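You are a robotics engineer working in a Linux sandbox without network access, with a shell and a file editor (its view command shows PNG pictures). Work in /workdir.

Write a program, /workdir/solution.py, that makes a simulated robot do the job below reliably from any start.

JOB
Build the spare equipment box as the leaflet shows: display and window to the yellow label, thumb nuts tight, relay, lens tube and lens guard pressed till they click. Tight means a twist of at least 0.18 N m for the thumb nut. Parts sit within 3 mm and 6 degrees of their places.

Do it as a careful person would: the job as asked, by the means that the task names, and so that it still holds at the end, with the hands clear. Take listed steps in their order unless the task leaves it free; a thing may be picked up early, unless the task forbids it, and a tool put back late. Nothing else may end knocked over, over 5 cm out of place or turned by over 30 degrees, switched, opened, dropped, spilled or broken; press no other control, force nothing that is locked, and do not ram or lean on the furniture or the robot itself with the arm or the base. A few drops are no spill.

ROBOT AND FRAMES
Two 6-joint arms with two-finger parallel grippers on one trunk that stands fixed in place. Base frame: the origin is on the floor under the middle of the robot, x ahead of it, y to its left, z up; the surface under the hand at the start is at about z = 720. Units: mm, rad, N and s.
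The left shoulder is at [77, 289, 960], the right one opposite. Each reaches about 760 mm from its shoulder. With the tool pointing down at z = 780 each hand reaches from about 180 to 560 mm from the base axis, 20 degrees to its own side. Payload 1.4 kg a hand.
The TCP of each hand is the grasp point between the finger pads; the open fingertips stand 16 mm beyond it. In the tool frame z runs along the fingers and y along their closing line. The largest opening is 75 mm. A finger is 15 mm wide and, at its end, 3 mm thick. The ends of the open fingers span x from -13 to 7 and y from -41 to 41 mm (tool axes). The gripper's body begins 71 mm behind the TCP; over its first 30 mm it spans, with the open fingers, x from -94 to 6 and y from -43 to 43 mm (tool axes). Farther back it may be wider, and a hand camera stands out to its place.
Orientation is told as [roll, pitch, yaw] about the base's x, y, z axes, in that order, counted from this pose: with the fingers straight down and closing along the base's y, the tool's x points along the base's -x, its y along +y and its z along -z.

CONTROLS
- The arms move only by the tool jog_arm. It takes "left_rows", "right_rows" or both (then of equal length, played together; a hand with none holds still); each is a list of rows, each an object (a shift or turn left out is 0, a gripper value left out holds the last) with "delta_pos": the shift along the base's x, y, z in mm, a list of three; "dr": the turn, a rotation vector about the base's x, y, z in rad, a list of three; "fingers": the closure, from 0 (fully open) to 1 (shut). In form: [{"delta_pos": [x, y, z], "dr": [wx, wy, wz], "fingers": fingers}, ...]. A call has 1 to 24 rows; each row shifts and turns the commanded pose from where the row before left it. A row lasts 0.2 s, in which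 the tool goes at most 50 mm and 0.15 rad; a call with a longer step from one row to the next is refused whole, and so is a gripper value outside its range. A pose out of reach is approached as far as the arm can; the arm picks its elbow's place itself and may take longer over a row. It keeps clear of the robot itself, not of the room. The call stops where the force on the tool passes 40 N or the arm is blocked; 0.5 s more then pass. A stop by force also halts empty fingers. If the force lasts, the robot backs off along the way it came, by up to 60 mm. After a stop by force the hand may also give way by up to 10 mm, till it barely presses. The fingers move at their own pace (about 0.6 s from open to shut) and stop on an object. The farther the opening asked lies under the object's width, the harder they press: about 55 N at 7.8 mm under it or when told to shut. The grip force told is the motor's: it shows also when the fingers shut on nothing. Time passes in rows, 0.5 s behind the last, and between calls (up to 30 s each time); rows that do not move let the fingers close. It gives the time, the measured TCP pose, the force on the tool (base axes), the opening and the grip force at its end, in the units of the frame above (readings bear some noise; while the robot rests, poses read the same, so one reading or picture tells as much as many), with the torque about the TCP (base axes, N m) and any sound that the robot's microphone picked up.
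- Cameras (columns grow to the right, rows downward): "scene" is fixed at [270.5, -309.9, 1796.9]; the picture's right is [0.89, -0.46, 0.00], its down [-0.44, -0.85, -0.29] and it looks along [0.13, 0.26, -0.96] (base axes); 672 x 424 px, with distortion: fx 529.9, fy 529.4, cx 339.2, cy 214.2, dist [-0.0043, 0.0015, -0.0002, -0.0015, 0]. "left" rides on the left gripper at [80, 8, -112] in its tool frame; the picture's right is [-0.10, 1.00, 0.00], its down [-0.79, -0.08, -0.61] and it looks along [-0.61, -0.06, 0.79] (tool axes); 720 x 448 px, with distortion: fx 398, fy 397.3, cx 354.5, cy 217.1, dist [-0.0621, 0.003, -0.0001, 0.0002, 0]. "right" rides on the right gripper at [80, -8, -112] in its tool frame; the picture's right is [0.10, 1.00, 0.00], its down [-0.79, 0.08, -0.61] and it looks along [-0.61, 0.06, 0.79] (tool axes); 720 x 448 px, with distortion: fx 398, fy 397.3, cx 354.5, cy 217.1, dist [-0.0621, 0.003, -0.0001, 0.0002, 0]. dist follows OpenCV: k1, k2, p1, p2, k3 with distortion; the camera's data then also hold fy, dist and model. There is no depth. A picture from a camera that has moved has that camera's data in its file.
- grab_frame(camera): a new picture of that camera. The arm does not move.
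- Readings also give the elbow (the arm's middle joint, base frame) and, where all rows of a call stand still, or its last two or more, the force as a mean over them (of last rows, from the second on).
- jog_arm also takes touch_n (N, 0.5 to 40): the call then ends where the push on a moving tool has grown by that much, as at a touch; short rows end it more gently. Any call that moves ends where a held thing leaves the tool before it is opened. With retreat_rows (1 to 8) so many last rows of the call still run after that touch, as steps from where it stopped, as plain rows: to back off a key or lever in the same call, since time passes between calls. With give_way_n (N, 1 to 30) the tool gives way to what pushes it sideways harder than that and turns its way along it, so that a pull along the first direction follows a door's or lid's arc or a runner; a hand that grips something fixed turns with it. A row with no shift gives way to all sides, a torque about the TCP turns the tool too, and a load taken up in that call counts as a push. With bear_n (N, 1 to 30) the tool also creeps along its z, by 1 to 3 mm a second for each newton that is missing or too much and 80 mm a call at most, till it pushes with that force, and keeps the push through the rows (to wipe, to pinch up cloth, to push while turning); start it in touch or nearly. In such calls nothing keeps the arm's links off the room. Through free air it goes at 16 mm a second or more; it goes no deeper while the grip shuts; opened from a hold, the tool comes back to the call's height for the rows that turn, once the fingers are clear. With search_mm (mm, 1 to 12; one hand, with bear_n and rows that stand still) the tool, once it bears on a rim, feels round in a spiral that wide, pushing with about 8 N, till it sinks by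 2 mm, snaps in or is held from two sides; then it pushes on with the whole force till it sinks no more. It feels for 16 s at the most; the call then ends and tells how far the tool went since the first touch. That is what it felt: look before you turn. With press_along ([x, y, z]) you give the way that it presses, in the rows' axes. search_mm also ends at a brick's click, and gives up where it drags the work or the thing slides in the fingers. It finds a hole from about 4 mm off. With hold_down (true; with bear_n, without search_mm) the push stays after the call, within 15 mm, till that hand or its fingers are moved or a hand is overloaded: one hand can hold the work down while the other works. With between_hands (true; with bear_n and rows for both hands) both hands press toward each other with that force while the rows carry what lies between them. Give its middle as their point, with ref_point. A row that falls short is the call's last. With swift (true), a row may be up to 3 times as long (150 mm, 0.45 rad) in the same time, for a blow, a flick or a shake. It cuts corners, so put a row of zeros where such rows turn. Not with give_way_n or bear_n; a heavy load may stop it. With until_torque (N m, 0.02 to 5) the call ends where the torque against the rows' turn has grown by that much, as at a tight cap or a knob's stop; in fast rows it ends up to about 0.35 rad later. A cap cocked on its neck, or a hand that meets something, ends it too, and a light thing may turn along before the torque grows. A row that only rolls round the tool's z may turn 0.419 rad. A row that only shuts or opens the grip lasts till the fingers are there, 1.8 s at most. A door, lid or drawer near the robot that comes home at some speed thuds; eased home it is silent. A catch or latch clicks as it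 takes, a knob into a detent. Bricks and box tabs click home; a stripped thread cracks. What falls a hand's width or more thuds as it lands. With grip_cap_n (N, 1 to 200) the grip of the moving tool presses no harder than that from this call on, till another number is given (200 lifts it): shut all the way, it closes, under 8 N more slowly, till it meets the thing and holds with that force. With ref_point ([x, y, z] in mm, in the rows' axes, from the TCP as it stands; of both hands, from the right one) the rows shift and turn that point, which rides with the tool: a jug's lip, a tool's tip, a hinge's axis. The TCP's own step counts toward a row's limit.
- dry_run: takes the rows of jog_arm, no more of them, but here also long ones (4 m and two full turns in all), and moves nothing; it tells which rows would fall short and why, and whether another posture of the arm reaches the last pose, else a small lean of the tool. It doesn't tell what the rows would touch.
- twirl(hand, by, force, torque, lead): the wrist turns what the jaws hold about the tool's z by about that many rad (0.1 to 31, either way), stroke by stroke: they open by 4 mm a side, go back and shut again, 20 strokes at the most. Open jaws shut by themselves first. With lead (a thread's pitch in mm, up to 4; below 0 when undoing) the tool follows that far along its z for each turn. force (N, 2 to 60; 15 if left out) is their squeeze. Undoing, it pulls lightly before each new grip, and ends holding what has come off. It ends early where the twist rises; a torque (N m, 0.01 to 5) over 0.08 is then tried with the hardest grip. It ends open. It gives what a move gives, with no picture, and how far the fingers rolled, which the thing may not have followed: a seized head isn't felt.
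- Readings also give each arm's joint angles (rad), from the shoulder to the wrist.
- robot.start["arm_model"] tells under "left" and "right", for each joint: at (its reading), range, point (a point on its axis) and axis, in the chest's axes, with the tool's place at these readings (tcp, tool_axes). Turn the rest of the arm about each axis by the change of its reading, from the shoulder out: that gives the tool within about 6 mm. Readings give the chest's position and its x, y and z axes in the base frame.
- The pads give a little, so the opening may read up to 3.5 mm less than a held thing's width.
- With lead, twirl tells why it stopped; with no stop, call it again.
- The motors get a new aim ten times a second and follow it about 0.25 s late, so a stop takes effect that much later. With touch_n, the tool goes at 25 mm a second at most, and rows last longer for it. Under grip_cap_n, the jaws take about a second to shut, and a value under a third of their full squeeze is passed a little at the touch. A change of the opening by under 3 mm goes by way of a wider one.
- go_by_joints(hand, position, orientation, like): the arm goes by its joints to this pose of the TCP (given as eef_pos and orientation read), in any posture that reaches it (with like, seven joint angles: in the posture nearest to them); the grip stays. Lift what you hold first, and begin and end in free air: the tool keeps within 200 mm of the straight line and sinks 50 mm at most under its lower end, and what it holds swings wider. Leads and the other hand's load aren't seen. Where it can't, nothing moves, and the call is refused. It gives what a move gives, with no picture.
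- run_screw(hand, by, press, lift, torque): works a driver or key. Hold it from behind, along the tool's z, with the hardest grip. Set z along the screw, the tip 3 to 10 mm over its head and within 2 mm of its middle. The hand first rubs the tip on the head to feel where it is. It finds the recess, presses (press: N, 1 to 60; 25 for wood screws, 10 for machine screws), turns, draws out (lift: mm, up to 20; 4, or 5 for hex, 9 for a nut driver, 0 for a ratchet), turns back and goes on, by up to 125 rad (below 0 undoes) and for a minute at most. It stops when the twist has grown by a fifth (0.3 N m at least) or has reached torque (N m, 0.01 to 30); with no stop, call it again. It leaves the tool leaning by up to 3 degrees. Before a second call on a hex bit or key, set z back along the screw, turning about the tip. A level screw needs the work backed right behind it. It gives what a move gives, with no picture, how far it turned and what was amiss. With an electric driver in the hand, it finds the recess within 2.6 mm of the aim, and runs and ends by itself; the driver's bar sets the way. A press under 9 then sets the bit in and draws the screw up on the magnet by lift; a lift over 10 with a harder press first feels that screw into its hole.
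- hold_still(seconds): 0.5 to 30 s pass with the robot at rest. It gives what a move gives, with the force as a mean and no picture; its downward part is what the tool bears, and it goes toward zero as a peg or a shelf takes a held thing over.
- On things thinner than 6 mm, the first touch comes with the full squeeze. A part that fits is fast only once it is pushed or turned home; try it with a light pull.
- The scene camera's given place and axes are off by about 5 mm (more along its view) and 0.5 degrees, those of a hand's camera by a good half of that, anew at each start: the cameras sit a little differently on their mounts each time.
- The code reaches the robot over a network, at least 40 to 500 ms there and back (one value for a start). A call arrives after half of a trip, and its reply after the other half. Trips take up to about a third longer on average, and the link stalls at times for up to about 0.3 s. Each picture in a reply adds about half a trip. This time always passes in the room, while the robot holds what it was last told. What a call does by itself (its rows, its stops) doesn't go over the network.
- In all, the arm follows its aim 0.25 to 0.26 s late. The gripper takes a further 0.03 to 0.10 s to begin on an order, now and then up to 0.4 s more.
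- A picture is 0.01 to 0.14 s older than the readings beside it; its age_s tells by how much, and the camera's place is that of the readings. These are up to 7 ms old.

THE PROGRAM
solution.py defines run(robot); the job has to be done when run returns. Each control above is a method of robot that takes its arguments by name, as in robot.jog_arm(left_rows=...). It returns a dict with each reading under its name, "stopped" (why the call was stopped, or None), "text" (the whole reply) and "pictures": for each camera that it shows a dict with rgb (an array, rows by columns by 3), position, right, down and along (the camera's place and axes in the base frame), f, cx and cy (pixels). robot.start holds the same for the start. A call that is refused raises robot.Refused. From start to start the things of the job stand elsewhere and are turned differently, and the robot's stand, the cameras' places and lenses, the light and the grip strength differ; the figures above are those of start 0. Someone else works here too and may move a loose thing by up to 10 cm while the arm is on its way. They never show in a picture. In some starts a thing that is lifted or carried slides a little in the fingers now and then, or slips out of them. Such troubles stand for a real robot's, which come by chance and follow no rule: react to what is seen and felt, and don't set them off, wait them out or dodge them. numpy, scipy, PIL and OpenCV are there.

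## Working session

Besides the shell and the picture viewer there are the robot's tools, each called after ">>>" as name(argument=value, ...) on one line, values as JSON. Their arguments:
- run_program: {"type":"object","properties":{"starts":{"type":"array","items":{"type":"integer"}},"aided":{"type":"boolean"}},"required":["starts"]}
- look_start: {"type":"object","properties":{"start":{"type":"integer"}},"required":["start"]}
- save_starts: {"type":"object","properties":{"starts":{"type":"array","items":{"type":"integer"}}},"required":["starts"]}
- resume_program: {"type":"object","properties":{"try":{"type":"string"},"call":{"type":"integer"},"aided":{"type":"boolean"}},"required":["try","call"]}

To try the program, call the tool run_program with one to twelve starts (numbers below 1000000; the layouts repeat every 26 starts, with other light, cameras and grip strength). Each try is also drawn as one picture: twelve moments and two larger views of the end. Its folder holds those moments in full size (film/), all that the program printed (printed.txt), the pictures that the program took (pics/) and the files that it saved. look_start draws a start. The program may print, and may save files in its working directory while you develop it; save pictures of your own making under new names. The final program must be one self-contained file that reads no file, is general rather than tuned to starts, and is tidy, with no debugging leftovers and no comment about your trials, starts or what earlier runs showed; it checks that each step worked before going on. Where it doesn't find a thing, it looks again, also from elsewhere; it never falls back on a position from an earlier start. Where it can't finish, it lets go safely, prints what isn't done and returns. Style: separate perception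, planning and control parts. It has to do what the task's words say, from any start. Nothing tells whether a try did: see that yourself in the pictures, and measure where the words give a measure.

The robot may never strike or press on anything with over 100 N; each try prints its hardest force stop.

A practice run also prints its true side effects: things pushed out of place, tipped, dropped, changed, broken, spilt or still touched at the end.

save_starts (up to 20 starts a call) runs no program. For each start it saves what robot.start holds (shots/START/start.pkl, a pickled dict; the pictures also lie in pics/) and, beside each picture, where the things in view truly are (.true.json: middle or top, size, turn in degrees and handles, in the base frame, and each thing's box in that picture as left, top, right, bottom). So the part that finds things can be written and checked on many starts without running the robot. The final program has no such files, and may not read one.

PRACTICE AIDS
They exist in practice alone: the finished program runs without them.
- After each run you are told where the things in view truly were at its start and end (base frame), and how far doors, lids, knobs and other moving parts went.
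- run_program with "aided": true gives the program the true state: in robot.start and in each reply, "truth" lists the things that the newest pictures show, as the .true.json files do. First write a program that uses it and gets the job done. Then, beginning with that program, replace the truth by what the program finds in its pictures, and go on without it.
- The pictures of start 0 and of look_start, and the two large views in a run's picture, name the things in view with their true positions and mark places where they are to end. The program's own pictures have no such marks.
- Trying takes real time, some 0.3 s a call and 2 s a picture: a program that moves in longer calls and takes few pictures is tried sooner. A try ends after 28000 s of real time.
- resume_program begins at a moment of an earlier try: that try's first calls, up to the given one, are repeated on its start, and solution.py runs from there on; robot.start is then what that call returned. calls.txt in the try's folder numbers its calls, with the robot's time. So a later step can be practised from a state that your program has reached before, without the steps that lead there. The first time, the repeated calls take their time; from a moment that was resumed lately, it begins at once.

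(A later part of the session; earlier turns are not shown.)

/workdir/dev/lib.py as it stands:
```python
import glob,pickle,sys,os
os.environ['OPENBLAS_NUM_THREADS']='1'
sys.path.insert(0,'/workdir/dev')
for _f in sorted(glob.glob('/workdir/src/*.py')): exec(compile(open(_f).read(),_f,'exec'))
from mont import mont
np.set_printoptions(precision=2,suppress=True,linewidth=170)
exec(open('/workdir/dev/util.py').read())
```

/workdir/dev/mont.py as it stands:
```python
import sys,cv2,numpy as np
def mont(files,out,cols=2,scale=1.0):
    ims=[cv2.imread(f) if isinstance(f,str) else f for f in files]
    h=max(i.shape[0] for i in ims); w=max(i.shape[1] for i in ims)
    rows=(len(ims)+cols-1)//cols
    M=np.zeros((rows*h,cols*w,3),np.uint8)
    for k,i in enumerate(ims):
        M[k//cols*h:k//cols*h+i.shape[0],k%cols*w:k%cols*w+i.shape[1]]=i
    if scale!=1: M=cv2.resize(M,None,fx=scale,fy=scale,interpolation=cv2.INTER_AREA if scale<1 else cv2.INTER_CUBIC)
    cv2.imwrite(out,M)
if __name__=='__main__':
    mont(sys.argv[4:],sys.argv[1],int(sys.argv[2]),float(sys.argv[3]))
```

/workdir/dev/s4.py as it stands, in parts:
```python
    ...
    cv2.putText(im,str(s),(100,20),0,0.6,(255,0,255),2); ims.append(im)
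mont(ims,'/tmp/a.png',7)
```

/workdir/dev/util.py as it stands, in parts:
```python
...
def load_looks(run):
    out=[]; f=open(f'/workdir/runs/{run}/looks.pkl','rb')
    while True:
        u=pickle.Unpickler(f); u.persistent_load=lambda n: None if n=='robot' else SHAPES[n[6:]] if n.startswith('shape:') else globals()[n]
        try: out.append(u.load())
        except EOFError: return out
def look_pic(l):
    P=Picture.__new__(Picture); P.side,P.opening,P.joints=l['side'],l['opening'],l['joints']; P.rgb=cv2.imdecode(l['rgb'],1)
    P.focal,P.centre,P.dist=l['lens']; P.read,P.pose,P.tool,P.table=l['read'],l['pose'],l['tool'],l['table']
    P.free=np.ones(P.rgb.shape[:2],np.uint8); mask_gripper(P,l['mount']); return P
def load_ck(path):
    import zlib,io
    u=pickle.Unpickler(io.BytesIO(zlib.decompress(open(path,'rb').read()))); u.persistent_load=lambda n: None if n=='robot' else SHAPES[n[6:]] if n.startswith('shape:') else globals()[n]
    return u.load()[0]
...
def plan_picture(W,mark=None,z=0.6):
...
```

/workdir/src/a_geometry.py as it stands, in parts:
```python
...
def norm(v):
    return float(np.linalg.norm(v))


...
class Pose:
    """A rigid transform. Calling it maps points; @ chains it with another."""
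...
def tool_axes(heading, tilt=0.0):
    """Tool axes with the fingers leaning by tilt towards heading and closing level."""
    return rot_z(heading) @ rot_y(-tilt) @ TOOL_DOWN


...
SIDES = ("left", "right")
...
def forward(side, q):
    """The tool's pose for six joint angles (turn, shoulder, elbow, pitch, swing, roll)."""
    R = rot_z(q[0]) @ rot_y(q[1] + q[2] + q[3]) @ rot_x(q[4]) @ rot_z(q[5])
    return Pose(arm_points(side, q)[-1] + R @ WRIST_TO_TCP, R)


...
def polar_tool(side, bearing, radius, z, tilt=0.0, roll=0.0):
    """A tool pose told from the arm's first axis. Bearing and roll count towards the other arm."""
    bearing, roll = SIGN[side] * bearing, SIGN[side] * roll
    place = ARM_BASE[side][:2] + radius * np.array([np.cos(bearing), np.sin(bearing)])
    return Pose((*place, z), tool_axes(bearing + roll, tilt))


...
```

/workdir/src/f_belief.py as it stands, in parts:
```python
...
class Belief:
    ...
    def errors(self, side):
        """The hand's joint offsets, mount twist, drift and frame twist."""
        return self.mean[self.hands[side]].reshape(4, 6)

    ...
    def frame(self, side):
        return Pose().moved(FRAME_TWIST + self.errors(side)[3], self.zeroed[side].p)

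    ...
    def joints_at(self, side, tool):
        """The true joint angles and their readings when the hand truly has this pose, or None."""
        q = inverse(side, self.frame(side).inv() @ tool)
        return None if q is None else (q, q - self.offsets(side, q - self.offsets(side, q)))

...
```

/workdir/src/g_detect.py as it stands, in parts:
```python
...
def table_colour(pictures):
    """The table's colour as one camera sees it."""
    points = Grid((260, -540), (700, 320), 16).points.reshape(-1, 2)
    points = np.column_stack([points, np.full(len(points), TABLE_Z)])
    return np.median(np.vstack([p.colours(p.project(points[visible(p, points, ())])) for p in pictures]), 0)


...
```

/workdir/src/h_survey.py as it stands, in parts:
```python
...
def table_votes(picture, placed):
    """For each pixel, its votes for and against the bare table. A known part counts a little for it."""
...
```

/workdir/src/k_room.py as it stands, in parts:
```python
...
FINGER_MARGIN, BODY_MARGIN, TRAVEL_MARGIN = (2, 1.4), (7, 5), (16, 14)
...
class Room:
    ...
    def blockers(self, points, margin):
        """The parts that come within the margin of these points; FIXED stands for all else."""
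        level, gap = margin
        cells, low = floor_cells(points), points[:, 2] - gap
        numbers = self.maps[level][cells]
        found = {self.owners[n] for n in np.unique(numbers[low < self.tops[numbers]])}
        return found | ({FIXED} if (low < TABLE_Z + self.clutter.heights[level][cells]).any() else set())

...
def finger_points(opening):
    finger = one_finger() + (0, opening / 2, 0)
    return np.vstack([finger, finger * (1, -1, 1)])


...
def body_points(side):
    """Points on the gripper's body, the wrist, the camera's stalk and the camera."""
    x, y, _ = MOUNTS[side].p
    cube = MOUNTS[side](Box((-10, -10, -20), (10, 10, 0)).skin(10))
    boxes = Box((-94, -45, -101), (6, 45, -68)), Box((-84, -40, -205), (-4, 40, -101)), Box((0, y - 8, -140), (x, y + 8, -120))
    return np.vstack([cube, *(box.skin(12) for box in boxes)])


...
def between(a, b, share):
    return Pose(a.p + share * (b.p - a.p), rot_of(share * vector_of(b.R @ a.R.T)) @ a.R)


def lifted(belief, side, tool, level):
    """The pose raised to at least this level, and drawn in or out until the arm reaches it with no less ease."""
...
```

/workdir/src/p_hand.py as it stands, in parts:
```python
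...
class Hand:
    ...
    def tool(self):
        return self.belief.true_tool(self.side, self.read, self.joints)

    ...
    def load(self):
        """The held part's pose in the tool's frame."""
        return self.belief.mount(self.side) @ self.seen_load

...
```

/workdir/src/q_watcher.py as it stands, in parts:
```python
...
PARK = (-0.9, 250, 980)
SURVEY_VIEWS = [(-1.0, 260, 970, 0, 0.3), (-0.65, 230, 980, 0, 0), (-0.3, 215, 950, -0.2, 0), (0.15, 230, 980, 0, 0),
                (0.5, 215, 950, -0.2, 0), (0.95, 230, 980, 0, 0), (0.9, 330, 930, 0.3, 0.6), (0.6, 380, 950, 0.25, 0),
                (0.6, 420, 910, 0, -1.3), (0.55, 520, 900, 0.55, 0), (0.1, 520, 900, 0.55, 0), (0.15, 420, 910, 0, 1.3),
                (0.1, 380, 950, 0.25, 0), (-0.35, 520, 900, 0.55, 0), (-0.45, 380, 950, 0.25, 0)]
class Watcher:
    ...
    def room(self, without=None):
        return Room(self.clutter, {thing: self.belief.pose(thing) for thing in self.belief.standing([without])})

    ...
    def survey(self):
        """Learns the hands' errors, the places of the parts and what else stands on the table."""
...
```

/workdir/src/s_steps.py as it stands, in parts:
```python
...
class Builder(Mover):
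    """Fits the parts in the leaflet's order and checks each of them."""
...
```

```bash
cd /workdir; cat src/f_belief.py
```

```text
# ======================================================================================
# Perception: what is believed about the hands and the parts
# ======================================================================================

COUNTS = {"bracket": 1, "damper": 4, "plate": 1, "gauge": 1, "relay": 1, "cell": 1, "drier": 1, "tube": 1,
          "sleeve": 4, "hood": 1, "nut": 4, "guard": 1}
# How the joints give under the arm's weight: the turn at a middle posture, and its change with the posture.
SAG, SAG_POSTURE = np.radians([0, 0.58, -0.27, 1.15, 0, 0]), np.array([0, 0.8, 1.1, 1.0, 0, 0])
SAG_RATE = np.array([0, 0.0042, -0.0033, -0.0088, -0.0125, 0])
# The readings are zeroed near this tool pose; that shifts and tips each arm's frame.
ZEROED_AT, FRAME_TWIST = (0.0, 390.0, 780.0), np.array([4.5, 0, 0.6, 0, -0.0143, 0])
OFFSET_SPREAD = np.radians([0.5, 0.45, 0.35, 2.2, 1.7, 2.2])
MOUNT_SPREAD = np.array([2.3, 2.0, 2.3, 0.004, 0.004, 0.01])
DRIFT_SPREAD = np.radians([0.13, 0.12, 0.15, 0.2, 0.12, 0.1])
STRETCHED_SPREAD = np.radians([0, 0.3, 0.5, 0.4, 0, 0])
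FRAME_SPREAD = np.array([0.8, 0.8, 1.0, 0.003, 0.006, 0.001])
DOUBTED = 2


@dataclass(eq=False)
class Thing:
    """One part. `where` is "lost", "table", "held" or "built"; `slot` points into the belief.

    `lie` is its turn from upright if it has toppled; `misses` counts the last pictures that failed to show it."""
    kind: str
    slot: slice
    z: float = TABLE_Z
    where: str = "lost"
    lie: np.ndarray = None
    misses: int = 0

    @property
    def shape(self):
        return SHAPES[self.kind]


class Belief:
    """A Kalman filter over each hand's errors and each part's place and turn.

    A hand has lasting joint offsets, a twist of its camera on the mount, a drift of the joints that
    changes with the posture, and a twist of the whole arm's frame."""

    def __init__(self):
        self.hands = {side: slice(24 * n, 24 * n + 24) for n, side in enumerate(SIDES)}
        kinds = [kind for kind, count in COUNTS.items() for _ in range(count)]
        self.things = [Thing(kind, slice(48 + 3 * n, 51 + 3 * n)) for n, kind in enumerate(kinds)]
        self.last_joints = {side: np.zeros(6) for side in SIDES}
        self.zeroed = {side: polar_tool(side, *ZEROED_AT) for side in SIDES}
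        self.mean = np.zeros(48 + 3 * len(kinds))
        self.doubt(dict.fromkeys(SIDES, 1.0), 1.0)

    def doubt(self, shares, shift):
        """Keeps the values, but allows each hand this share of its whole spread and each part this shift."""
        root = np.diag(np.concatenate([OFFSET_SPREAD, MOUNT_SPREAD, DRIFT_SPREAD, FRAME_SPREAD] * 2
                                      + [(shift, shift, shift / 150)] * len(self.things)))
        for side, tool in self.zeroed.items():
            hand = self.hands[side]
            root[hand, hand][18:21, :6] = -joint_twists(side, inverse(side, tool), tool.p)[:3] * OFFSET_SPREAD
            root[hand] *= shares[side]
        self.cov = root @ root.T

    def errors(self, side):
        """The hand's joint offsets, mount twist, drift and frame twist."""
        return self.mean[self.hands[side]].reshape(4, 6)

    def offsets(self, side, joints):
        return SAG + SAG_RATE * (joints - SAG_POSTURE) + self.errors(side)[0] + self.errors(side)[2]

    def frame(self, side):
        return Pose().moved(FRAME_TWIST + self.errors(side)[3], self.zeroed[side].p)

    def mount(self, side):
        return MOUNTS[side].moved(self.errors(side)[1], MOUNTS[side].p)

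    def true_tool(self, side, read, joints):
        return self.frame(side) @ forward(side, joints + self.offsets(side, joints)) @ forward(side, joints).inv() @ read

    def joints_at(self, side, tool):
        """The true joint angles and their readings when the hand truly has this pose, or None."""
        q = inverse(side, self.frame(side).inv() @ tool)
        return None if q is None else (q, q - self.offsets(side, q - self.offsets(side, q)))

    def aim(self, picture):
        """Sets the picture's camera where it is believed to have been."""
        side = picture.side
        picture.tool = self.true_tool(side, picture.read, picture.joints)
        picture.pose = picture.tool @ self.mount(side)

    def of_kind(self, kind):
        return [thing for thing in self.things if thing.kind == kind]

    def standing(self, without=()):
        return [thing for thing in self.things if thing.where in ("table", "built") and thing not in without]

    def assembly(self):
        """The bracket and all that is built on it."""
        return self.of_kind("bracket") + [thing for thing in self.things if thing.where == "built"]

    def pose(self, thing):
        x, y, yaw = self.mean[thing.slot]
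        return Pose((x, y, thing.z), rot_z(yaw) if thing.lie is None else rot_z(yaw) @ thing.lie)

    def placed(self, things):
        return [(thing.shape, self.pose(thing)) for thing in things]

    def put(self, thing, pose, where="table", shift=2.0, turn=1.5):
        """Starts a part afresh at a pose that is known to `shift` mm and `turn` degrees."""
        pose = head_up(thing.kind, pose)
        thing.z, thing.where, thing.lie, thing.misses = pose.p[2], where, pose.R if toppled(pose) else None, 0
        self.mean[thing.slot] = *pose.p[:2], pose.yaw if thing.lie is None else 0.0
        self.cov[thing.slot] = self.cov[:, thing.slot] = 0
        self.cov[thing.slot, thing.slot] = np.diag([shift, shift, np.radians(turn)]) ** 2

    def loosen(self, things, shift, turn):
        """Allows that these parts have moved as one."""
        centre, rates = self.pose(things[0]).p, np.zeros((len(self.mean), 3))
        for thing in things:
            x, y, _ = self.pose(thing).p - centre
            rates[thing.slot] = np.array([[1, 0, -y], [0, 1, x], [0, 0, 1]]) * (shift, shift, np.radians(turn))
        self.cov += rates @ rates.T

    def move_assembly(self, pose):
        """Puts the bracket at this pose, and all that is built on it along with it."""
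        things = self.assembly()
        change = pose @ self.pose(things[0]).inv()
        for thing in things:
            self.put(thing, change @ self.pose(thing), "table" if thing is things[0] else "built", 0.5, 0.3)
        self.loosen(things, 2.0, 1.5)

    def turn_round(self, thing):
        """Gives a part half a turn where it stands."""
        if thing.kind == "bracket":
            self.move_assembly(self.pose(thing) @ Pose(R=rot_z(np.pi)))
        else:
            self.mean[thing.slot.stop - 1] += np.pi

    def note_joints(self, side, joints):
        """The drift fades as the posture changes; the first joint's play changes at the least move."""
        change = np.abs(joints - self.last_joints[side])
        self.last_joints[side] = joints
        keep = np.full(6, np.exp(-change.sum() / 1.5 - 0.02))
        keep[0] = min(keep[0], max(1 - change[0] / 0.02, 0.6 * keep[0]))
        drift = np.arange(len(self.mean))[self.hands[side]][12:18]
        self.mean[drift] *= keep
        self.cov[drift] *= keep[:, None]
        self.cov[:, drift] *= keep
        spread = DRIFT_SPREAD + STRETCHED_SPREAD * np.clip((EASY_ELBOW + 0.15 - joints[2]) / 0.3, 0, 1)
        self.cov[drift, drift] += (1 - keep ** 2) * spread ** 2

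    def shake(self, side, times):
        """Allows that the hand lies farther from where it is believed than it mostly does."""
        drift = np.arange(len(self.mean))[self.hands[side]][12:18]
        self.cov[drift, drift] += (times * DRIFT_SPREAD) ** 2

    def camera_rates(self, picture):
        """How the camera's twist about its lens depends on the state: an array 6 x n."""
        side = picture.side
        joints = joint_twists(side, picture.joints + self.offsets(side, picture.joints), picture.pose.p)
        frame, rates = np.eye(6), np.zeros((6, len(self.mean)))
        frame[:3, 3:] = np.cross(np.eye(3), picture.pose.p - self.zeroed[side].p).T
        rates[:, self.hands[side]] = np.hstack([joints, np.kron(np.eye(2), picture.tool.R), joints, frame])
        return rates

    def edge_rates(self, picture, edges, things):
        """How the pixels of edges depend on the state: an array n x 2 x state."""
        rates = -pixel_rates(picture, edges.points, picture.pose.p) @ self.camera_rates(picture)
        for number, thing in enumerate(things):
            own = edges.group // 1000 == number
            rates[own, :, thing.slot] = pixel_rates(picture, edges.points[own], self.pose(thing).p)[..., [0, 1, 5]]
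        return rates

    def observe(self, picture, blockers=(), ignored=()):
        """Fits all standing parts to the picture's edges. Gives each seen part's (score, edge count)."""
        self.aim(picture)
        things = [t for t in self.standing(ignored) if in_view(picture, t.shape, self.pose(t))]
        blockers = [*blockers, *self.placed(self.standing([*things, *ignored]))]
        start, root = self.mean.copy(), np.linalg.cholesky(self.cov + 1e-12 * np.eye(len(self.cov)))
        size, scores, trusted = len(start), {}, np.ones(len(things))
        total = np.zeros(size + 3 * len(things))
        for stage in ("search", "rough", "fine", "fine") if things else ():
            edges = expected_edges(picture, self.placed(things), blockers)
            if len(edges) < 8:
                self.mean = start
                break
            rates, owner = self.edge_rates(picture, edges, things) @ root, edges.group // 1000
            if stage == "search":
                total[:size] = search_edges(picture, edges, rates)
            else:
                across = np.hstack([(edges.normals[:, :, None] * rates).sum(1), model_slack(edges, len(things))])
                reach, widths = EDGE_STAGES[stage]
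                offsets, weights = edge_candidates(picture, edges, reach)
                total[size:] = 0
                step, share, information = settle(across, offsets, weights * trusted[owner, None], 0 * total, widths, total)
                total += step
                share = agreement(across @ step, offsets, weights, widths[-1])
                scores = {t: (float(share[owner == n].mean()), int((owner == n).sum()))
                          for n, t in enumerate(things) if (owner == n).any()}
                trusted = np.array([np.clip((scores.get(t, (0,))[0] - 0.2) / 0.2, 0.001, 1) for t in things])
            self.mean = start + root @ total[:size]
            self.aim(picture)
        else:
            if things:
                self.cov = root @ np.linalg.inv(information)[:size, :size] @ root.T
        self.aim(picture)
        return scores


def follow_load(picture, shape, pose):
    """Fits a held part anew. It mostly stays put, but it may have slid down and swung in the fingers."""
    def fit(shift, turn, search=True):
        freedom = np.kron(np.eye(2), picture.tool.R) @ freedom_of(shift, turn)
        return fit_shape([picture], shape, pose, freedom, centre=picture.tool(PINCH), search=search)

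    best = fit((0.3, 0.3, 0.3), (0.2, 0.5, 0.2), search=False)
    for shift, turn, margin in (((0.5, 0.3, 4.5), (0.3, 2, 0.3), 0.05), ((3, 0.3, 6), (0.3, 9, 0.3), 0.2)):
        slid = fit(shift, turn)
        if slid.score > best.score + margin and norm(picture.project(slid.pose(shape.middle)) - picture.project(pose(shape.middle))) > 1.5:
            best = slid
        if best.score > 0.5:
            break
    return best


def model_slack(edges, count, pixels=0.3):
    """Lets each part's edges shift and swell a little in each picture, since no model is exact."""
    slack = np.zeros((len(edges), count, 3))
    for number in range(count):
        own = edges.group // 1000 == number
        if own.any():
            outward = unit(edges.pixels[own] - edges.pixels[own].mean(0))
            slack[own, number] = pixels * np.column_stack([edges.normals[own], (edges.normals[own] * outward).sum(1)])
    return slack.reshape(len(edges), -1)


def in_view(picture, shape, pose):
    middle = picture.pose.inv()(pose(shape.middle))
    if middle[2] < 30:
        return False
    margin = shape.reach / middle[2] * picture.focal[0]
    pixel = picture.pixels(middle)
    return bool((pixel > -margin).all() and (pixel < np.array(picture.free.shape[::-1]) + margin).all())
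```

```bash
cd /workdir; ls runs/030_start{53,62,54}/ck; grep -n "park\|TROUBLE" runs/030_start53/log.txt | head -20; grep -n "~ jog_a r" runs/030_start53/log.txt | tail -3 | cut -c1-200; cat > /tmp/t.py <<'E'
exec(open('/workdir/dev/lib.py').read())
for s in (53,62):
    W=load_ck(glob.glob(f'/workdir/runs/030_start{s}/ck/*survey.z')[0]); B=W.belief
    h=W.hands['right']; print(h.tool.p,h.joints, np.degrees(B.errors('right')[0]))
    goal=polar_tool('right',*PARK); print(B.joints_at('right',goal), B.joints_at('right',h.tool))
    print(lifted(B,'right',goal,900), lifted(B,'right',h.tool,900))
E
python /tmp/t.py
```

```text
runs/030_start53/ck:
0062_survey.z

runs/030_start62/ck:
0062_survey.z
2:[0 0s]  park right
6:[3 8s]  park right
9:[5 10s]  park right
12:[7 13s]  park right
15:[9 15s]  park right
18:[11 17s]  park right
21:[13 19s]  park right
24:[15 22s]  park right
27:[17 25s]  park right
30:[19 29s]  park right
33:[21 33s]  park right
36:[23 36s]  park right
39:[25 40s]  park right
42:[27 44s]  park right
45:[29 47s]  park right
48:[31 49s]  park left
52:[34 54s]  park left
55:[36 55s]  park left
58:[38 58s]  park left
61:[40 60s]  park left
137:[77 144s]      ~ jog_a r 3 [ 0.1 -1.2 25.6]  at [233.6, -67.1, 766.3] F [0.7, 0.9, -3.1] M [0.05, -0.02, 0.03] op 30.2  
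142:[79 150s]       ~ jog_a r 24 [   5.  -406.2  211.5]  at [238.9, -472.4, 977.8] F [2.3, -0.9, 1.8] M [0.03, -0.02, -0.02] op 30.2  
143:[80 152s]       ~ jog_a r 4 [-26.5 -19.3   4. ]  at [213.3, -491.9, 981.8] F [0.0, -0.3, -0.4] M [-0.03, 0.0, 0.01] op 30.2  
[ 405.24 -467.41  950.38] [-0.45  0.35  1.51  1.02  0.01 -0.  ] [-0.1   0.14  0.04 -1.18 -1.08  3.17]
(array([-0.88,  0.09,  1.73,  1.34,  0.01,  0.02]), array([-0.87,  0.08,  1.73,  1.34,  0.03, -0.03])) (array([-0.45,  0.36,  1.5 ,  1.02, -0.01,  0.05]), array([-0.45,  0.35,  1.51,  1.02,  0.01, -0.  ]))
<__main__.Pose object at 0x7f4c30f3dc70> <__main__.Pose object at 0x7f4c30f3e330>
[ 403.45 -466.26  950.37] [-0.45  0.35  1.52  1.02  0.01  0.  ] [-0.31  0.25 -0.12 -0.82 -2.04  0.79]
(array([-0.88,  0.09,  1.72,  1.34,  0.01,  0.02]), array([-0.87,  0.08,  1.73,  1.34,  0.05,  0.01])) (array([-0.45,  0.36,  1.51,  1.02, -0.03,  0.02]), array([-0.45,  0.35,  1.52,  1.02,  0.01,  0.  ]))
<__main__.Pose object at 0x7f4c30f3ca10> <__main__.Pose object at 0x7f4c30f3d910>ls: cannot access 'runs/030_start54/ck': No such file or directory
```

```bash
cd /workdir; sed -n 136,152p runs/030_start53/log.txt | cut -c1-220; grep -n "TROUBLE" -B6 runs/030_start54/log.txt | head -30 | cut -c1-220; head -12 runs/030_start55/log.txt | cut -c1-200
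```

```text
[76 143s]      ~ jog_a r 2 [0. 0. 0.]  at [233.7, -65.9, 742.0] F [0.4, 0.9, 0.4] M [-0.02, 0.02, -0.02] op 30.2  
[77 144s]      ~ jog_a r 3 [ 0.1 -1.2 25.6]  at [233.6, -67.1, 766.3] F [0.7, 0.9, -3.1] M [0.05, -0.02, 0.03] op 30.2  
[78 144s]      look damper#2:0.68/80[-0.5 -0.9] relay#7:0.52/62 damper#3:0.86/57[-0.8 -1.5] bracket#0:0.72/30[-2.  -0.6] | low:  tool [229.1 -69.6 762.5]
[78 144s]  clear_away guard#20 [..]
[78 144s]   pick guard#20 G(left w26 t0 h-74 o46 c0.2 at[390. 116. 740.] )
[78 144s]    park right
[79 150s]       ~ jog_a r 24 [   5.  -406.2  211.5]  at [238.9, -472.4, 977.8] F [2.3, -0.9, 1.8] M [0.03, -0.02, -0.02] op 30.2  
[80 152s]       ~ jog_a r 4 [-26.5 -19.3   4. ]  at [213.3, -491.9, 981.8] F [0.0, -0.3, -0.4] M [-0.03, 0.0, 0.01] op 30.2  
[80 152s]    TROUBLE there is no clear way for the arm
[80 152s] draw_bracket
[80 152s]  clear_away guard#20 [..]
[80 152s]   pick guard#20 G(left w26 t0 h-74 o46 c0.2 at[390. 116. 740.] )
[80 152s]    park right
[80 152s]    TROUBLE there is no clear way for the arm
[80 152s] draw_bracket
[80 152s]  clear_away guard#20 [..]
[80 152s]   pick guard#20 G(left w26 t0 h-74 o46 c0.2 at[390. 116. 740.] )
184-[123 242s]    ~ jog_a r 8 [-147.2   -6.5   48.6]  at [425.2, -415.3, 952.0] F [-0.8, 1.2, -0.7] M [-0.01, -0.03, 0.02] op 0.1  
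185-[124 242s]    look  | low:  tool [ 424.1 -414.2  950.6]
186-[124 242s]  face bracket#0 [pic pic pic pic pic pic]
187-[124 242s]  search_table
188-[124 242s]   park right
189-[125 276s]      ~ jog_a r 11 [-202.3  -87.4   31.9]  at [221.4, -505.1, 981.6] F [2.4, -1.6, 1.7] M [-0.03, 0.01, -0.05] op 0.1  
190:[125 276s]   TROUBLE there is no clear way for the arm
191-[125 276s] survey
192-[125 276s]  park right
193:[125 276s]  TROUBLE there is no clear way for the arm
194-[125 276s] survey
195-[125 276s]  park right
196:[125 276s]  TROUBLE there is no clear way for the arm
197-[125 276s] survey
198-[125 276s]  park right
199:[125 276s]  TROUBLE there is no clear way for the arm
200-[125 276s] survey
201-[125 276s]  park right
202:[125 276s]  TROUBLE there is no clear way for the arm
203-[125 276s] survey
204-[125 276s]  park right
205:[125 276s]  TROUBLE there is no clear way for the arm
206-[125 276s] survey
207-[125 276s]  park right
208:[125 276s]  TROUBLE there is no clear way for the arm
[0 0s] survey
[0 0s]  park right
[1 4s]     ~ jog_a r 17 [ -99.6 -386.9   33.5]  at [216.1, -498.0, 981.8] F [1.3, -1.5, 0.4] M [-0.03, 0.04, 0.0] op 75.0  
[1 4s]  TROUBLE there is no clear way for the arm
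[1 4s] survey
[1 4s]  park right
[1 4s]  TROUBLE there is no clear way for the arm
[1 4s] survey
[1 4s]  park right
[1 4s]  TROUBLE there is no clear way for the arm
[1 4s] survey
[1 4s]  park right
```

>>> save_starts(starts=[55,63])

```text
shots/55: start.pkl, pics/000_scene.true.json, pics/000_right.true.json, pics/000_left.true.json
shots/63: start.pkl, pics/000_scene.true.json, pics/000_right.true.json, pics/000_left.true.json
```

```bash
cd /workdir; cat > /tmp/t.py <<'E'
exec(open('/workdir/dev/lib.py').read())
def why(B,room,side,start,goal,opening):
    cloud = np.vstack([finger_points(opening)[::3], body_points(side)[::2]])
    print('start',start.p,B.joints_at(side,start),'goal',goal.p,B.joints_at(side,goal))
    for level in np.arange(max(start.p[2], goal.p[2]) - 60, 1080, 15):
        ends = [lifted(B, side, tool, level) for tool in (start, goal)]
        if None in ends: print(level,'none',ends); break
        a, b = (B.joints_at(side, tool)[0] for tool in ends)
        across = [B.frame(side) @ forward(side, q) for q in np.linspace(a, b, int(np.abs(b - a).max() / 0.03) + 2)]
        slanted = [between(tool, end, share) for tool, end in zip((start, goal), ends) for share in (0.25, 0.5, 0.75) if norm(tool.p[:2] - end.p[:2]) > 1]
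        print(level,[e.p for e in ends],[room.blockers(t(cloud),TRAVEL_MARGIN) for t in across if room.blockers(t(cloud),TRAVEL_MARGIN)][:2],[room.blockers(t(cloud),FINGER_MARGIN) for t in slanted])
for s in (55,63):
    st=pickle.load(open(f'/workdir/shots/{s}/start.pkl','rb'))
    class R: start=st; Refused=Exception
    W=Builder(R)
    if s==55: why(W.belief,W.room(),'left',W.hands['left'].tool,polar_tool('left',*SURVEY_VIEWS[0]),75)
    else: why(W.belief,W.room(),'right',W.hands['right'].tool,polar_tool('right',*PARK),75)
W=load_ck(glob.glob(f'/workdir/runs/030_start53/ck/*survey.z')[0])
why(W.belief,W.room(),'left',W.hands['left'].tool,Pose((390,116,790),tool_axes(np.radians(-74))),46)
E
python /tmp/t.py
```

```text
start [ 257.25  460.11 1016.79] (array([ 0.58,  0.08,  1.59,  1.49, -0.01,  0.58]), array([ 0.58,  0.08,  1.59,  1.47, -0.01,  0.58])) goal [200.48 518.78 970.  ] (array([ 0.96,  0.12,  1.73,  1.3 , -0.01,  0.26]), array([ 0.96,  0.11,  1.74,  1.28, -0.01,  0.26]))
956.7937152801635 none [None, <__main__.Pose object at 0x7f7a38fd1370>]
start [ 300.2  -146.54 1017.35] (array([ 0.49,  0.21,  1.44,  1.5 , -0.01,  0.49]), array([ 0.49,  0.21,  1.44,  1.49, -0.01,  0.49])) goal [ 215.4  -495.83  980.  ] (array([-0.9 ,  0.09,  1.73,  1.34,  0.01,  0.  ]), array([-0.9 ,  0.08,  1.73,  1.32,  0.01,  0.  ]))
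957.3479467899613 none [None, <__main__.Pose object at 0x7f7a38fd10d0>]
start [213.31 496.06 978.39] (array([0.91, 0.08, 1.72, 1.33, 0.01, 0.02]), array([ 0.9 ,  0.08,  1.73,  1.32, -0.01, -0.  ])) goal [390. 116. 790.] (array([-0.58,  0.71,  1.62,  0.82,  0.01,  0.71]), array([-0.59,  0.71,  1.63,  0.81, -0.02,  0.69]))
918.3910602857841 [array([213.31, 496.06, 978.39]), array([390.  , 116.  , 918.39])] [{'fixed'}, {'fixed'}] []
933.3910602857841 [array([213.31, 496.06, 978.39]), array([390.  , 116.  , 933.39])] [{'fixed'}, {'fixed'}] []
948.3910602857841 [array([213.31, 496.06, 978.39]), array([390.  , 116.  , 948.39])] [{'fixed'}, {'fixed'}] []
963.3910602857841 [array([213.31, 496.06, 978.39]), array([381.27, 120.87, 963.39])] [{'fixed'}, {'fixed'}] [set(), set(), set()]
978.3910602857841 [array([213.31, 496.06, 978.39]), array([363.8 , 130.61, 978.39])] [{'fixed'}, {'fixed'}] [set(), set(), set()]
993.3910602857841 [array([213.31, 496.06, 993.39]), array([328.86, 150.09, 993.39])] [{'fixed'}, {'fixed'}] [set(), set(), set()]
1008.3910602857841 none [None, None]
```

```bash
cd /workdir; cat > /tmp/t.py <<'E'
exec(open('/workdir/dev/lib.py').read())
ims=[]
for s in (52,53,56,57,58,60,62):
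    W=load_ck(glob.glob(f'/workdir/runs/030_start{s}/ck/*survey.z')[0]); im=plan_picture(W,z=0.42); cv2.putText(im,str(s),(5,20),0,0.7,(255,255,255),2); ims.append(im); print(s,W.clutter.plain.max())
ims.append(0*ims[0])
cv2.imwrite('/tmp/a.png',np.vstack([np.hstack(ims[i:i+2]) for i in range(0,8,2)]))
E
python /tmp/t.py; cat src/h_survey.py
```

```text
52 300
53 300
56 300
57 300
58 300
60 300
62 300
# ======================================================================================
# Perception: the whole table
# ======================================================================================

FOUND = 0.3
LOW_LEVELS = [TABLE_Z, TABLE_Z + 8]
# The marked area on a part's front side: half its width, its y, its least and greatest height.
FRONTS = {"bracket": (28, -52.4, 7, 14), "gauge": (34, -19.4, 6, 34)}


def overall(scores):
    """How well a whole picture agreed with the belief."""
    return sum(score * count for score, count in scores.values()) / (sum(count for _, count in scores.values()) + 20)


def find_bracket(pictures):
    """The picture in which the bracket shows best while the cameras are only roughly known, and its fit there."""
    best, middle = (None, Fit(Pose())), WORK_AREA.points.mean((0, 1))
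    centres = {picture: picture.on_level(picture.centre - (0, 60), TABLE_Z)[:2] for picture in pictures}
    for picture, centre in sorted(centres.items(), key=lambda entry: norm(entry[1] - middle)):
        for guess in face_guesses([picture], "bracket", Grid(centre - 330, centre + 330, 3.0), most=3):
            if colour_match([picture], "bracket", guess) > 0.2:
                fit = fit_shape([picture], SHAPES["bracket"], guess, freedom_of((4, 4, 6), (1.5, 1.5, 2)))
                best = max(best, (picture, fit), key=lambda entry: entry[1].weight * (entry[1].count > 150))
        if best[1].weight > 0.62:
            break
    return best


def calibrate(belief, pictures, first=None):
    """Learns from those pictures that agree with the parts known so far, and gives them."""
    def shown(picture):
        belief.aim(picture)
        return np.inf if picture is first else len(expected_edges(picture, belief.placed(belief.standing())))

    used = []
    for picture in 2 * sorted(pictures, key=shown, reverse=True):
        if picture not in used:
            belief.note_joints(picture.side, picture.joints)
            kept = belief.mean.copy(), belief.cov.copy()
            if overall(belief.observe(picture)) > 0.4:
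                used.append(picture)
            else:
                belief.mean, belief.cov = kept
                belief.aim(picture)
    return used


def is_free(kind, pose, placed):
    """Whether no known part is in the place of this one."""
    points = pose(SHAPES[kind].middle + 0.5 * (SHAPES[kind].corners - SHAPES[kind].middle))
    return all((shape.distance(there.inv()(points)) < 0).mean() < 0.3 for shape, there in placed)


def name_parts(belief, pictures, kinds, level=TABLE_Z):
    """Finds the lost parts of these kinds. A place that looks like two kinds goes to the one that it suits better."""
    lost, known = [t for t in belief.things if t.where == "lost" and t.kind in kinds], belief.placed(belief.standing())
    fits = {kind: [fit for fit in find(pictures, kind, blockers=known, level=level) if fit.weight > FOUND and is_free(kind, fit.pose, known)]
            for kind in {thing.kind for thing in lost}}
    places = distinct([fit.pose.p for found in fits.values() for fit in found], lambda place: place, 10)
    table = [[next((fit for fit in fits[thing.kind] if norm(fit.pose.p[:2] - place[:2]) <= 10), Fit(None))
              for place in places] for thing in lost]
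    weights = np.reshape([[fit.weight for fit in row] for row in table], (len(lost), len(places)))
    for row, column in zip(*linear_sum_assignment(weights, maximize=True)):
        if weights[row, column] > 0:
            belief.put(lost[row], table[row][column].pose)


def map_table(belief, pictures):
    """Works out the hands' errors and the parts' places together. Gives whether the bracket was found."""
    first, fit = find_bracket(pictures)
    if fit.weight < 0.4:
        return False
    belief.put(belief.of_kind("bracket")[0], upright(*fit.pose.p[:2], yaw=fit.pose.yaw), shift=25, turn=4)
    own, shares = [p for p in pictures if p.side == first.side], {side: 0.4 if side == first.side else 1.0 for side in SIDES}
    calibrate(belief, own, first)
    belief.doubt(shares, 3.0)
    calibrate(belief, own, first)
    name_parts(belief, own, FACES)
    calibrate(belief, pictures)
    for kinds, level in ((FACES, TABLE_Z), (BLOBS, TABLE_Z), *((COUNTS, level) for level in LOW_LEVELS)):
        if any(thing.where == "lost" and thing.kind in kinds for thing in belief.things):
            name_parts(belief, pictures, kinds, level)
            belief.doubt(dict.fromkeys(SIDES, 0.4), 2.0)
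            calibrate(belief, pictures)
    return True


def levels_near(belief, thing):
    """The heights on which a part may have come to rest round the place where it was."""
    under = [t for t in belief.standing([thing]) if t.kind in FACES and norm((belief.pose(t).p - belief.pose(thing).p)[:2]) < t.shape.radius + 60]
    return LOW_LEVELS + [t.z + FACES[t.kind] for t in under if thing.kind != "bracket"]


def locate(belief, pictures, thing, grid, levels, guesses=()):
    """The best fit of a part that may stand or lie on any of these levels, or at one of the guessed poses."""
    kind = thing.kind
    others = belief.placed(belief.standing(belief.assembly() if kind == "bracket" else [thing]))
    fits = [check_guess(pictures, kind, guess, others) for guess in guesses]
    for level in levels:
        fits += find(pictures, kind, grid, others, level) + find_toppled(pictures, kind, grid, others, level)
    return max((fit for fit in fits if is_free(kind, fit.pose, others)), key=lambda fit: fit.weight, default=Fit(None))


def display_match(colours):
    """How much a patch with one sample a millimetre looks like the gauge's framed display."""
    pattern = np.ones((23, 63), np.float32)
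    pattern[2:-1, 1:] = 0
    pattern[4:-3, 3:50] = 0.8
    brightness = np.log(colours.mean(2) + 6)
    return cv2.matchTemplate(brightness, cv2.GaussianBlur(pattern, (0, 0), 1.2), cv2.TM_CCOEFF_NORMED).max()


def front_evidence(pictures, kind, pose, blockers):
    """Above 0 if the front's mark shows on the side where this pose has it, below 0 if it belongs on the other."""
    half, y, low, high = FRONTS[kind]
    x, z = np.meshgrid(np.arange(-half, half + 1), np.arange(low, high + 1))
    mark, total = np.dstack([x, np.full(x.shape, y), z]), 0.0
    for picture, (sign, turned) in itertools.product(pictures, ((1, pose), (-1, pose @ Pose(R=rot_z(np.pi))))):
        eye = turned.inv()(picture.pose.p) - mark.mean((0, 1))
        detail = picture.focal[0] * -eye[1] / (eye @ eye)
        if detail > 0.25 and visible(picture, turned(mark[::3, ::3].reshape(-1, 3)), blockers).mean() > 0.9:
            colours = picture.colours(picture.project(turned(mark)))
            match = display_match(colours) if kind == "gauge" else likeness(tones_of(picture, colours), "yellow").mean()
            total += sign * min(detail / 0.5, 1) * np.clip((match - 0.4) / 0.3, -1, 1)
    return total


def table_votes(picture, placed):
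    """For each pixel, its votes for and against the bare table. A known part counts a little for it."""
    table = likeness(tones_of(picture, cv2.blur(picture.rgb, (3, 3))), "table") > 0.5
    votes = np.dstack([5 * table, 5 * ~table, ~table]).astype(np.uint8)
    for shape, pose in placed:
        for hull in shape.hulls if in_view(picture, shape, pose) else ():
            outline = cv2.convexHull(np.round(picture.project(pose(hull))).astype(np.int32))
            cv2.fillConvexPoly(votes, outline, (1, 0, 0))
            cv2.polylines(votes, [outline], True, (1, 0, 0), 7)
    return votes * picture.free[..., None]


def clutter_map(pictures, placed):
    """On the floor's grid: how high other things stand on each cell, and whether it is bare table.

    A cell is filled up to the first level through which the table shows. What fewer than two pictures
    speak for is taken to be of middling height at the most."""
    grid = Grid(FLOOR.low, FLOOR.low + FLOOR.size, 3.0)
    levels = np.array([0, 12, 22, 35, 50, 70, 100, 140, 200, 280], np.float32)
    votes = np.zeros((len(levels), *grid.size[::-1], 3), np.int16)
    for picture in pictures:
        ballot = table_votes(picture, placed)
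        votes += np.array([cv2.remap(ballot, grid.pixels(picture, TABLE_Z + level)[0], None, cv2.INTER_NEAREST) for level in levels])
    clear, filled, witnesses = np.moveaxis(votes, -1, 0)
    empty = (4 * clear > filled) | ((witnesses < 2) & (levels[:, None, None] >= 70))
    empty[-1] = True
    heights = cv2.morphologyEx(levels[empty.argmax(0)], cv2.MORPH_OPEN, np.ones((2, 2), np.uint8))
    x, y = grid.points[0, :, 0], grid.points[:, 0, 1]
    front_edge = x[(x < 330) & ((heights[np.abs(y) < 450] > 0).mean(0) > 0.6)].max(initial=FLOOR.low[0])
    beyond = np.broadcast_to(x < front_edge + 12, heights.shape)
    maps = np.where(beyond, 0, heights), ((heights == 0) & ~beyond).astype(np.uint8)
    return [cv2.resize(image, FLOOR.size, interpolation=cv2.INTER_NEAREST) for image in maps]
```

View /tmp/a.png

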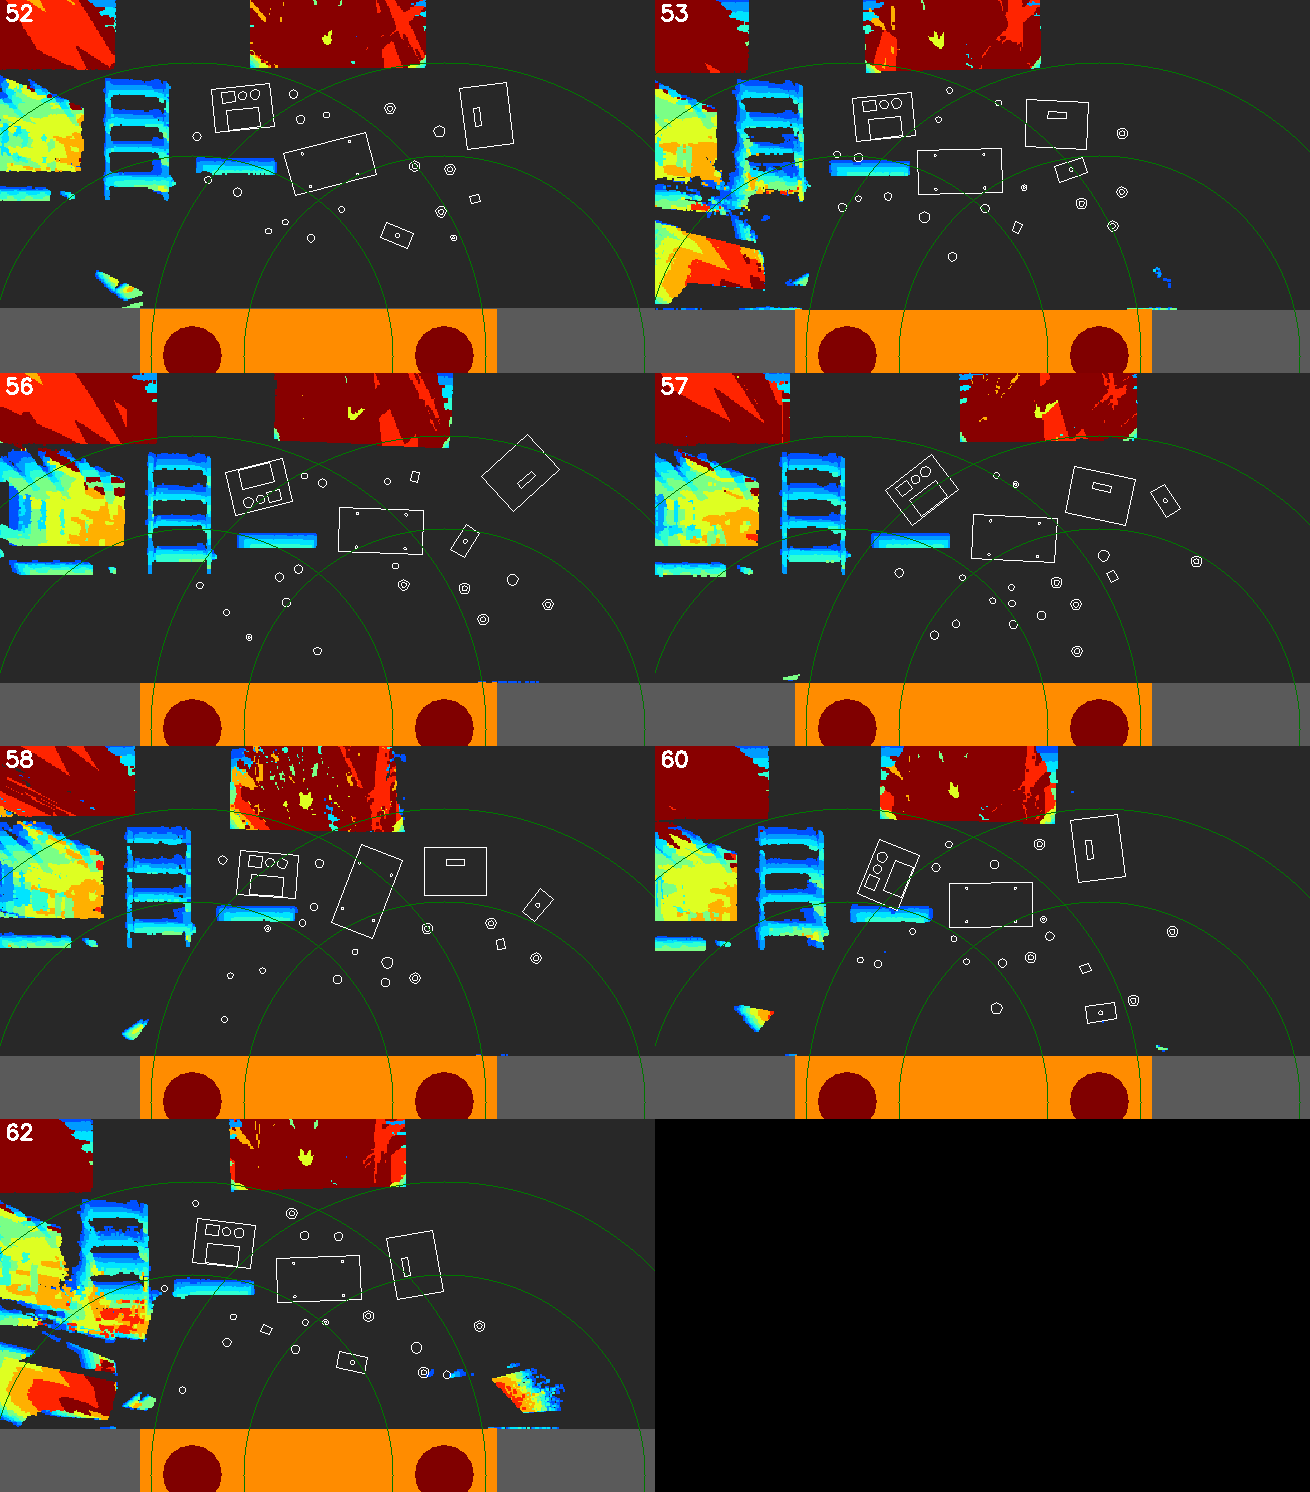

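```bash
cd /workdir; cat > /tmp/t.py <<'E'
exec(open('/workdir/dev/lib.py').read())
rows=[]
for s in (53,62,54,60):
    L=load_looks(f'030_start{s}')[:30]; Ps=[look_pic(l) for l in L]
    tc={side:table_colour([p for p in Ps if p.side==side]) for side in SIDES}
    row=[]
    for n in (0,1,15):
        P=Ps[n]; P.table=tc[P.side]; v=table_votes(P,[])
        im=cv2.convertScaleAbs(P.rgb[...,::-1].copy(),alpha=1.3); 
        im[cv2.morphologyEx((v[...,0]>0).astype(np.uint8),cv2.MORPH_GRADIENT,np.ones((2,2),np.uint8))>0]=(255,0,255)
        row.append(cv2.resize(im,None,fx=0.6,fy=0.6,interpolation=cv2.INTER_AREA))
    rows.append(np.hstack(row)); print(s,tc)
cv2.imwrite('/tmp/a.png',np.vstack(rows))
E
python /tmp/t.py; sed -n 1,110p src/g_detect.py
```

```text
53 {'left': array([67., 81., 73.], dtype=float32), 'right': array([78., 92., 83.], dtype=float32)}
62 {'left': array([72., 76., 66.], dtype=float32), 'right': array([69., 84., 76.], dtype=float32)}
54 {'left': array([70., 78., 64.], dtype=float32), 'right': array([ 93., 104.,  91.], dtype=float32)}
60 {'left': array([67., 78., 71.], dtype=float32), 'right': array([79., 92., 84.], dtype=float32)}
# ======================================================================================
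# Perception: finding parts by colour and outline
# ======================================================================================

# Colours are told against the table's: log(red / green), log(blue / green), log(brightness).
ANY = 9.0
TONES = {
    "black": ((-0.1, 0.35), (-0.1, 0.3), (-ANY, -0.95)),
    "charcoal": ((0.03, 0.35), (0.0, 0.25), (-ANY, -0.25)),
    "grey": ((0.0, 0.25), (0.02, 0.22), (-0.35, ANY)),
    "white": ((-0.02, 0.3), (-0.05, 0.22), (0.1, ANY)),
    "yellow": ((0.05, 0.55), (-ANY, -0.28), (-ANY, ANY)),
    "orange": ((0.5, 1.15), (-ANY, -0.18), (-ANY, ANY)),
    "red": ((0.55, ANY), (-0.3, 0.3), (-ANY, ANY)),
    "green": ((-ANY, -0.22), (-ANY, -0.22), (-ANY, ANY)),
    "slate": ((-0.32, -0.02), (0.14, 0.45), (-1.1, ANY)),
    "blue": ((-ANY, -0.3), (0.42, ANY), (-ANY, ANY)),
    "table": ((-0.13, 0.085), (-0.13, 0.085), (-1.1, 0.9)),
}
# Where each kind shows which colour: (colours, radius, height, on a side or on top, middle).
PAINTS = {
    "damper": [("black", 9.9, 8, "side"), ("black charcoal grey", 6.7, 14.7, "top")],
    "sleeve": [("white", 5.2, 45.6, "top")],
    "nut": [("yellow", 8.5, 13.9, "top"), ("yellow", 12.4, 9, "side")],
    "guard": [("yellow", 8.5, 13.2, "top"), ("yellow", 12.9, 7, "side")],
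    "cell": [("green", 6.8, 12, "side"), ("green", 6.8, 24, "side")],
    "drier": [("slate", 8.8, 17, "side"), ("white", 4, 32.8, "top")],
    "tube": [("red", 7.8, 13, "side"), ("red", 6.4, 23.8, "top")],
    "relay": [("orange", 6, 30.1, "top")],
    "gauge": [("grey white", 14, 35.4, "top"), ("red black charcoal", 1.5, 41.5, "top")],
    "plate": [("blue", 12, 4.4, "top", GAUGE_SEAT)],
    "hood": [("grey white", 10, 49.6, "top", (40, 0)), ("grey white", 10, 49.6, "top", (-40, 0)),
             ("black charcoal", 3, 66.9, "top", (0, HOOD_HANDLE_Y))],
    "bracket": [("grey white", 28, 19.3, "top")],
}
# For the small kinds: the colours of the blob that gives one away, its radius and its height.
BLOBS = {"damper": ("black charcoal", 9, 9), "nut": ("yellow", 12, 10), "guard": ("yellow", 12, 9),
         "cell": ("green", 6.5, 17), "drier": ("slate", 6, 8), "tube": ("red", 7.5, 14),
         "relay": ("orange", 10, 24), "sleeve": (None, 7, 45.6)}
# The colours that a part shows when it has toppled.
BODIES = {"damper": "black charcoal", "sleeve": "white grey", "nut": "yellow", "guard": "yellow", "cell": "green",
          "drier": "slate white", "tube": "red", "relay": "orange", "gauge": "grey white black charcoal"}
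# For the large kinds: the height of the face whose outline gives one away.
FACES = {"bracket": 19.3, "hood": 49.6, "plate": 4.4, "gauge": 35.4}


class Grid:
    """Square cells over a part of the table. Maps on it have a row for each y and a column for each x."""

    def __init__(self, low, high, cell=2.0):
        self.low, self.cell = np.array(low, float), cell
        self.size = tuple(int(n) for n in np.ceil((np.array(high) - self.low) / cell / 8) * 8)

    def place(self, column, row):
        return self.low + self.cell * np.stack([column, row], -1)

    def cells(self, points):
        return (points[..., :2] - self.low) / self.cell

    def points(self):
        return self.place(*np.meshgrid(*map(np.arange, self.size)))

    def pixels(self, picture, z):
        """Each cell's pixel at the level z, and whether the picture shows it."""
        coarse = self.place(*np.meshgrid(*[np.arange(-4.5, n + 8, 8) for n in self.size]))
        local = picture.pose.inv()(np.dstack([coarse, np.full(coarse.shape[:2], z)]))
        pixels = np.where(local[..., 2:] > 40, picture.pixels(local), -1e4).astype(np.float32)
        pixels = cv2.resize(pixels, None, fx=8, fy=8)[8:-8, 8:-8]
        return pixels, cv2.remap(picture.free, pixels, None, cv2.INTER_NEAREST)


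WORK_AREA = Grid((180, -720), (860, 520))
FLOOR = Grid((20, -800), (908, 760), 1.0)


def table_colour(pictures):
    """The table's colour as one camera sees it."""
    points = Grid((260, -540), (700, 320), 16).points.reshape(-1, 2)
    points = np.column_stack([points, np.full(len(points), TABLE_Z)])
    return np.median(np.vstack([p.colours(p.project(points[visible(p, points, ())])) for p in pictures]), 0)


def tones_of(picture, rgb):
    r, g, b = np.moveaxis(np.log((rgb + np.float32(6)) / (picture.table + 6).astype(np.float32)), -1, 0)
    return r - g, b - g, (r + g + b) / 3


def likeness(tones, names):
    """How well tones match one of the named colours, from 0 to 1."""
    def one(name):
        inside = [np.minimum(tone - low, high - tone) / soft
                  for tone, (low, high), soft in zip(tones, TONES[name], (0.06, 0.06, 0.2))]
        return np.clip(np.minimum.reduce(inside) + 0.5, 0, 1)
    return np.maximum.reduce([one(name) for name in names.split()])


def paint_points(pose, eye, radius, z, face, middle=(0, 0)):
    """Points on a ring of a part's side or top, as far as it faces the eye."""
    away = pose.inv()(eye)
    a = np.arctan2(away[1], away[0]) + np.linspace(-1, 1, 9) * (0.7 if face == "side" else 2.8)
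    points = pose(np.column_stack([middle[0] + radius * np.cos(a), middle[1] + radius * np.sin(a), 0 * a + z]))
    return points if face == "side" or away[2] > z + 0.2 * norm(away) else points[:0]


def seen_tones(picture, points, blockers=()):
    return tones_of(picture, picture.colours(picture.project(points[visible(picture, points, blockers)])))


def colour_match(pictures, kind, pose, blockers=()):
```

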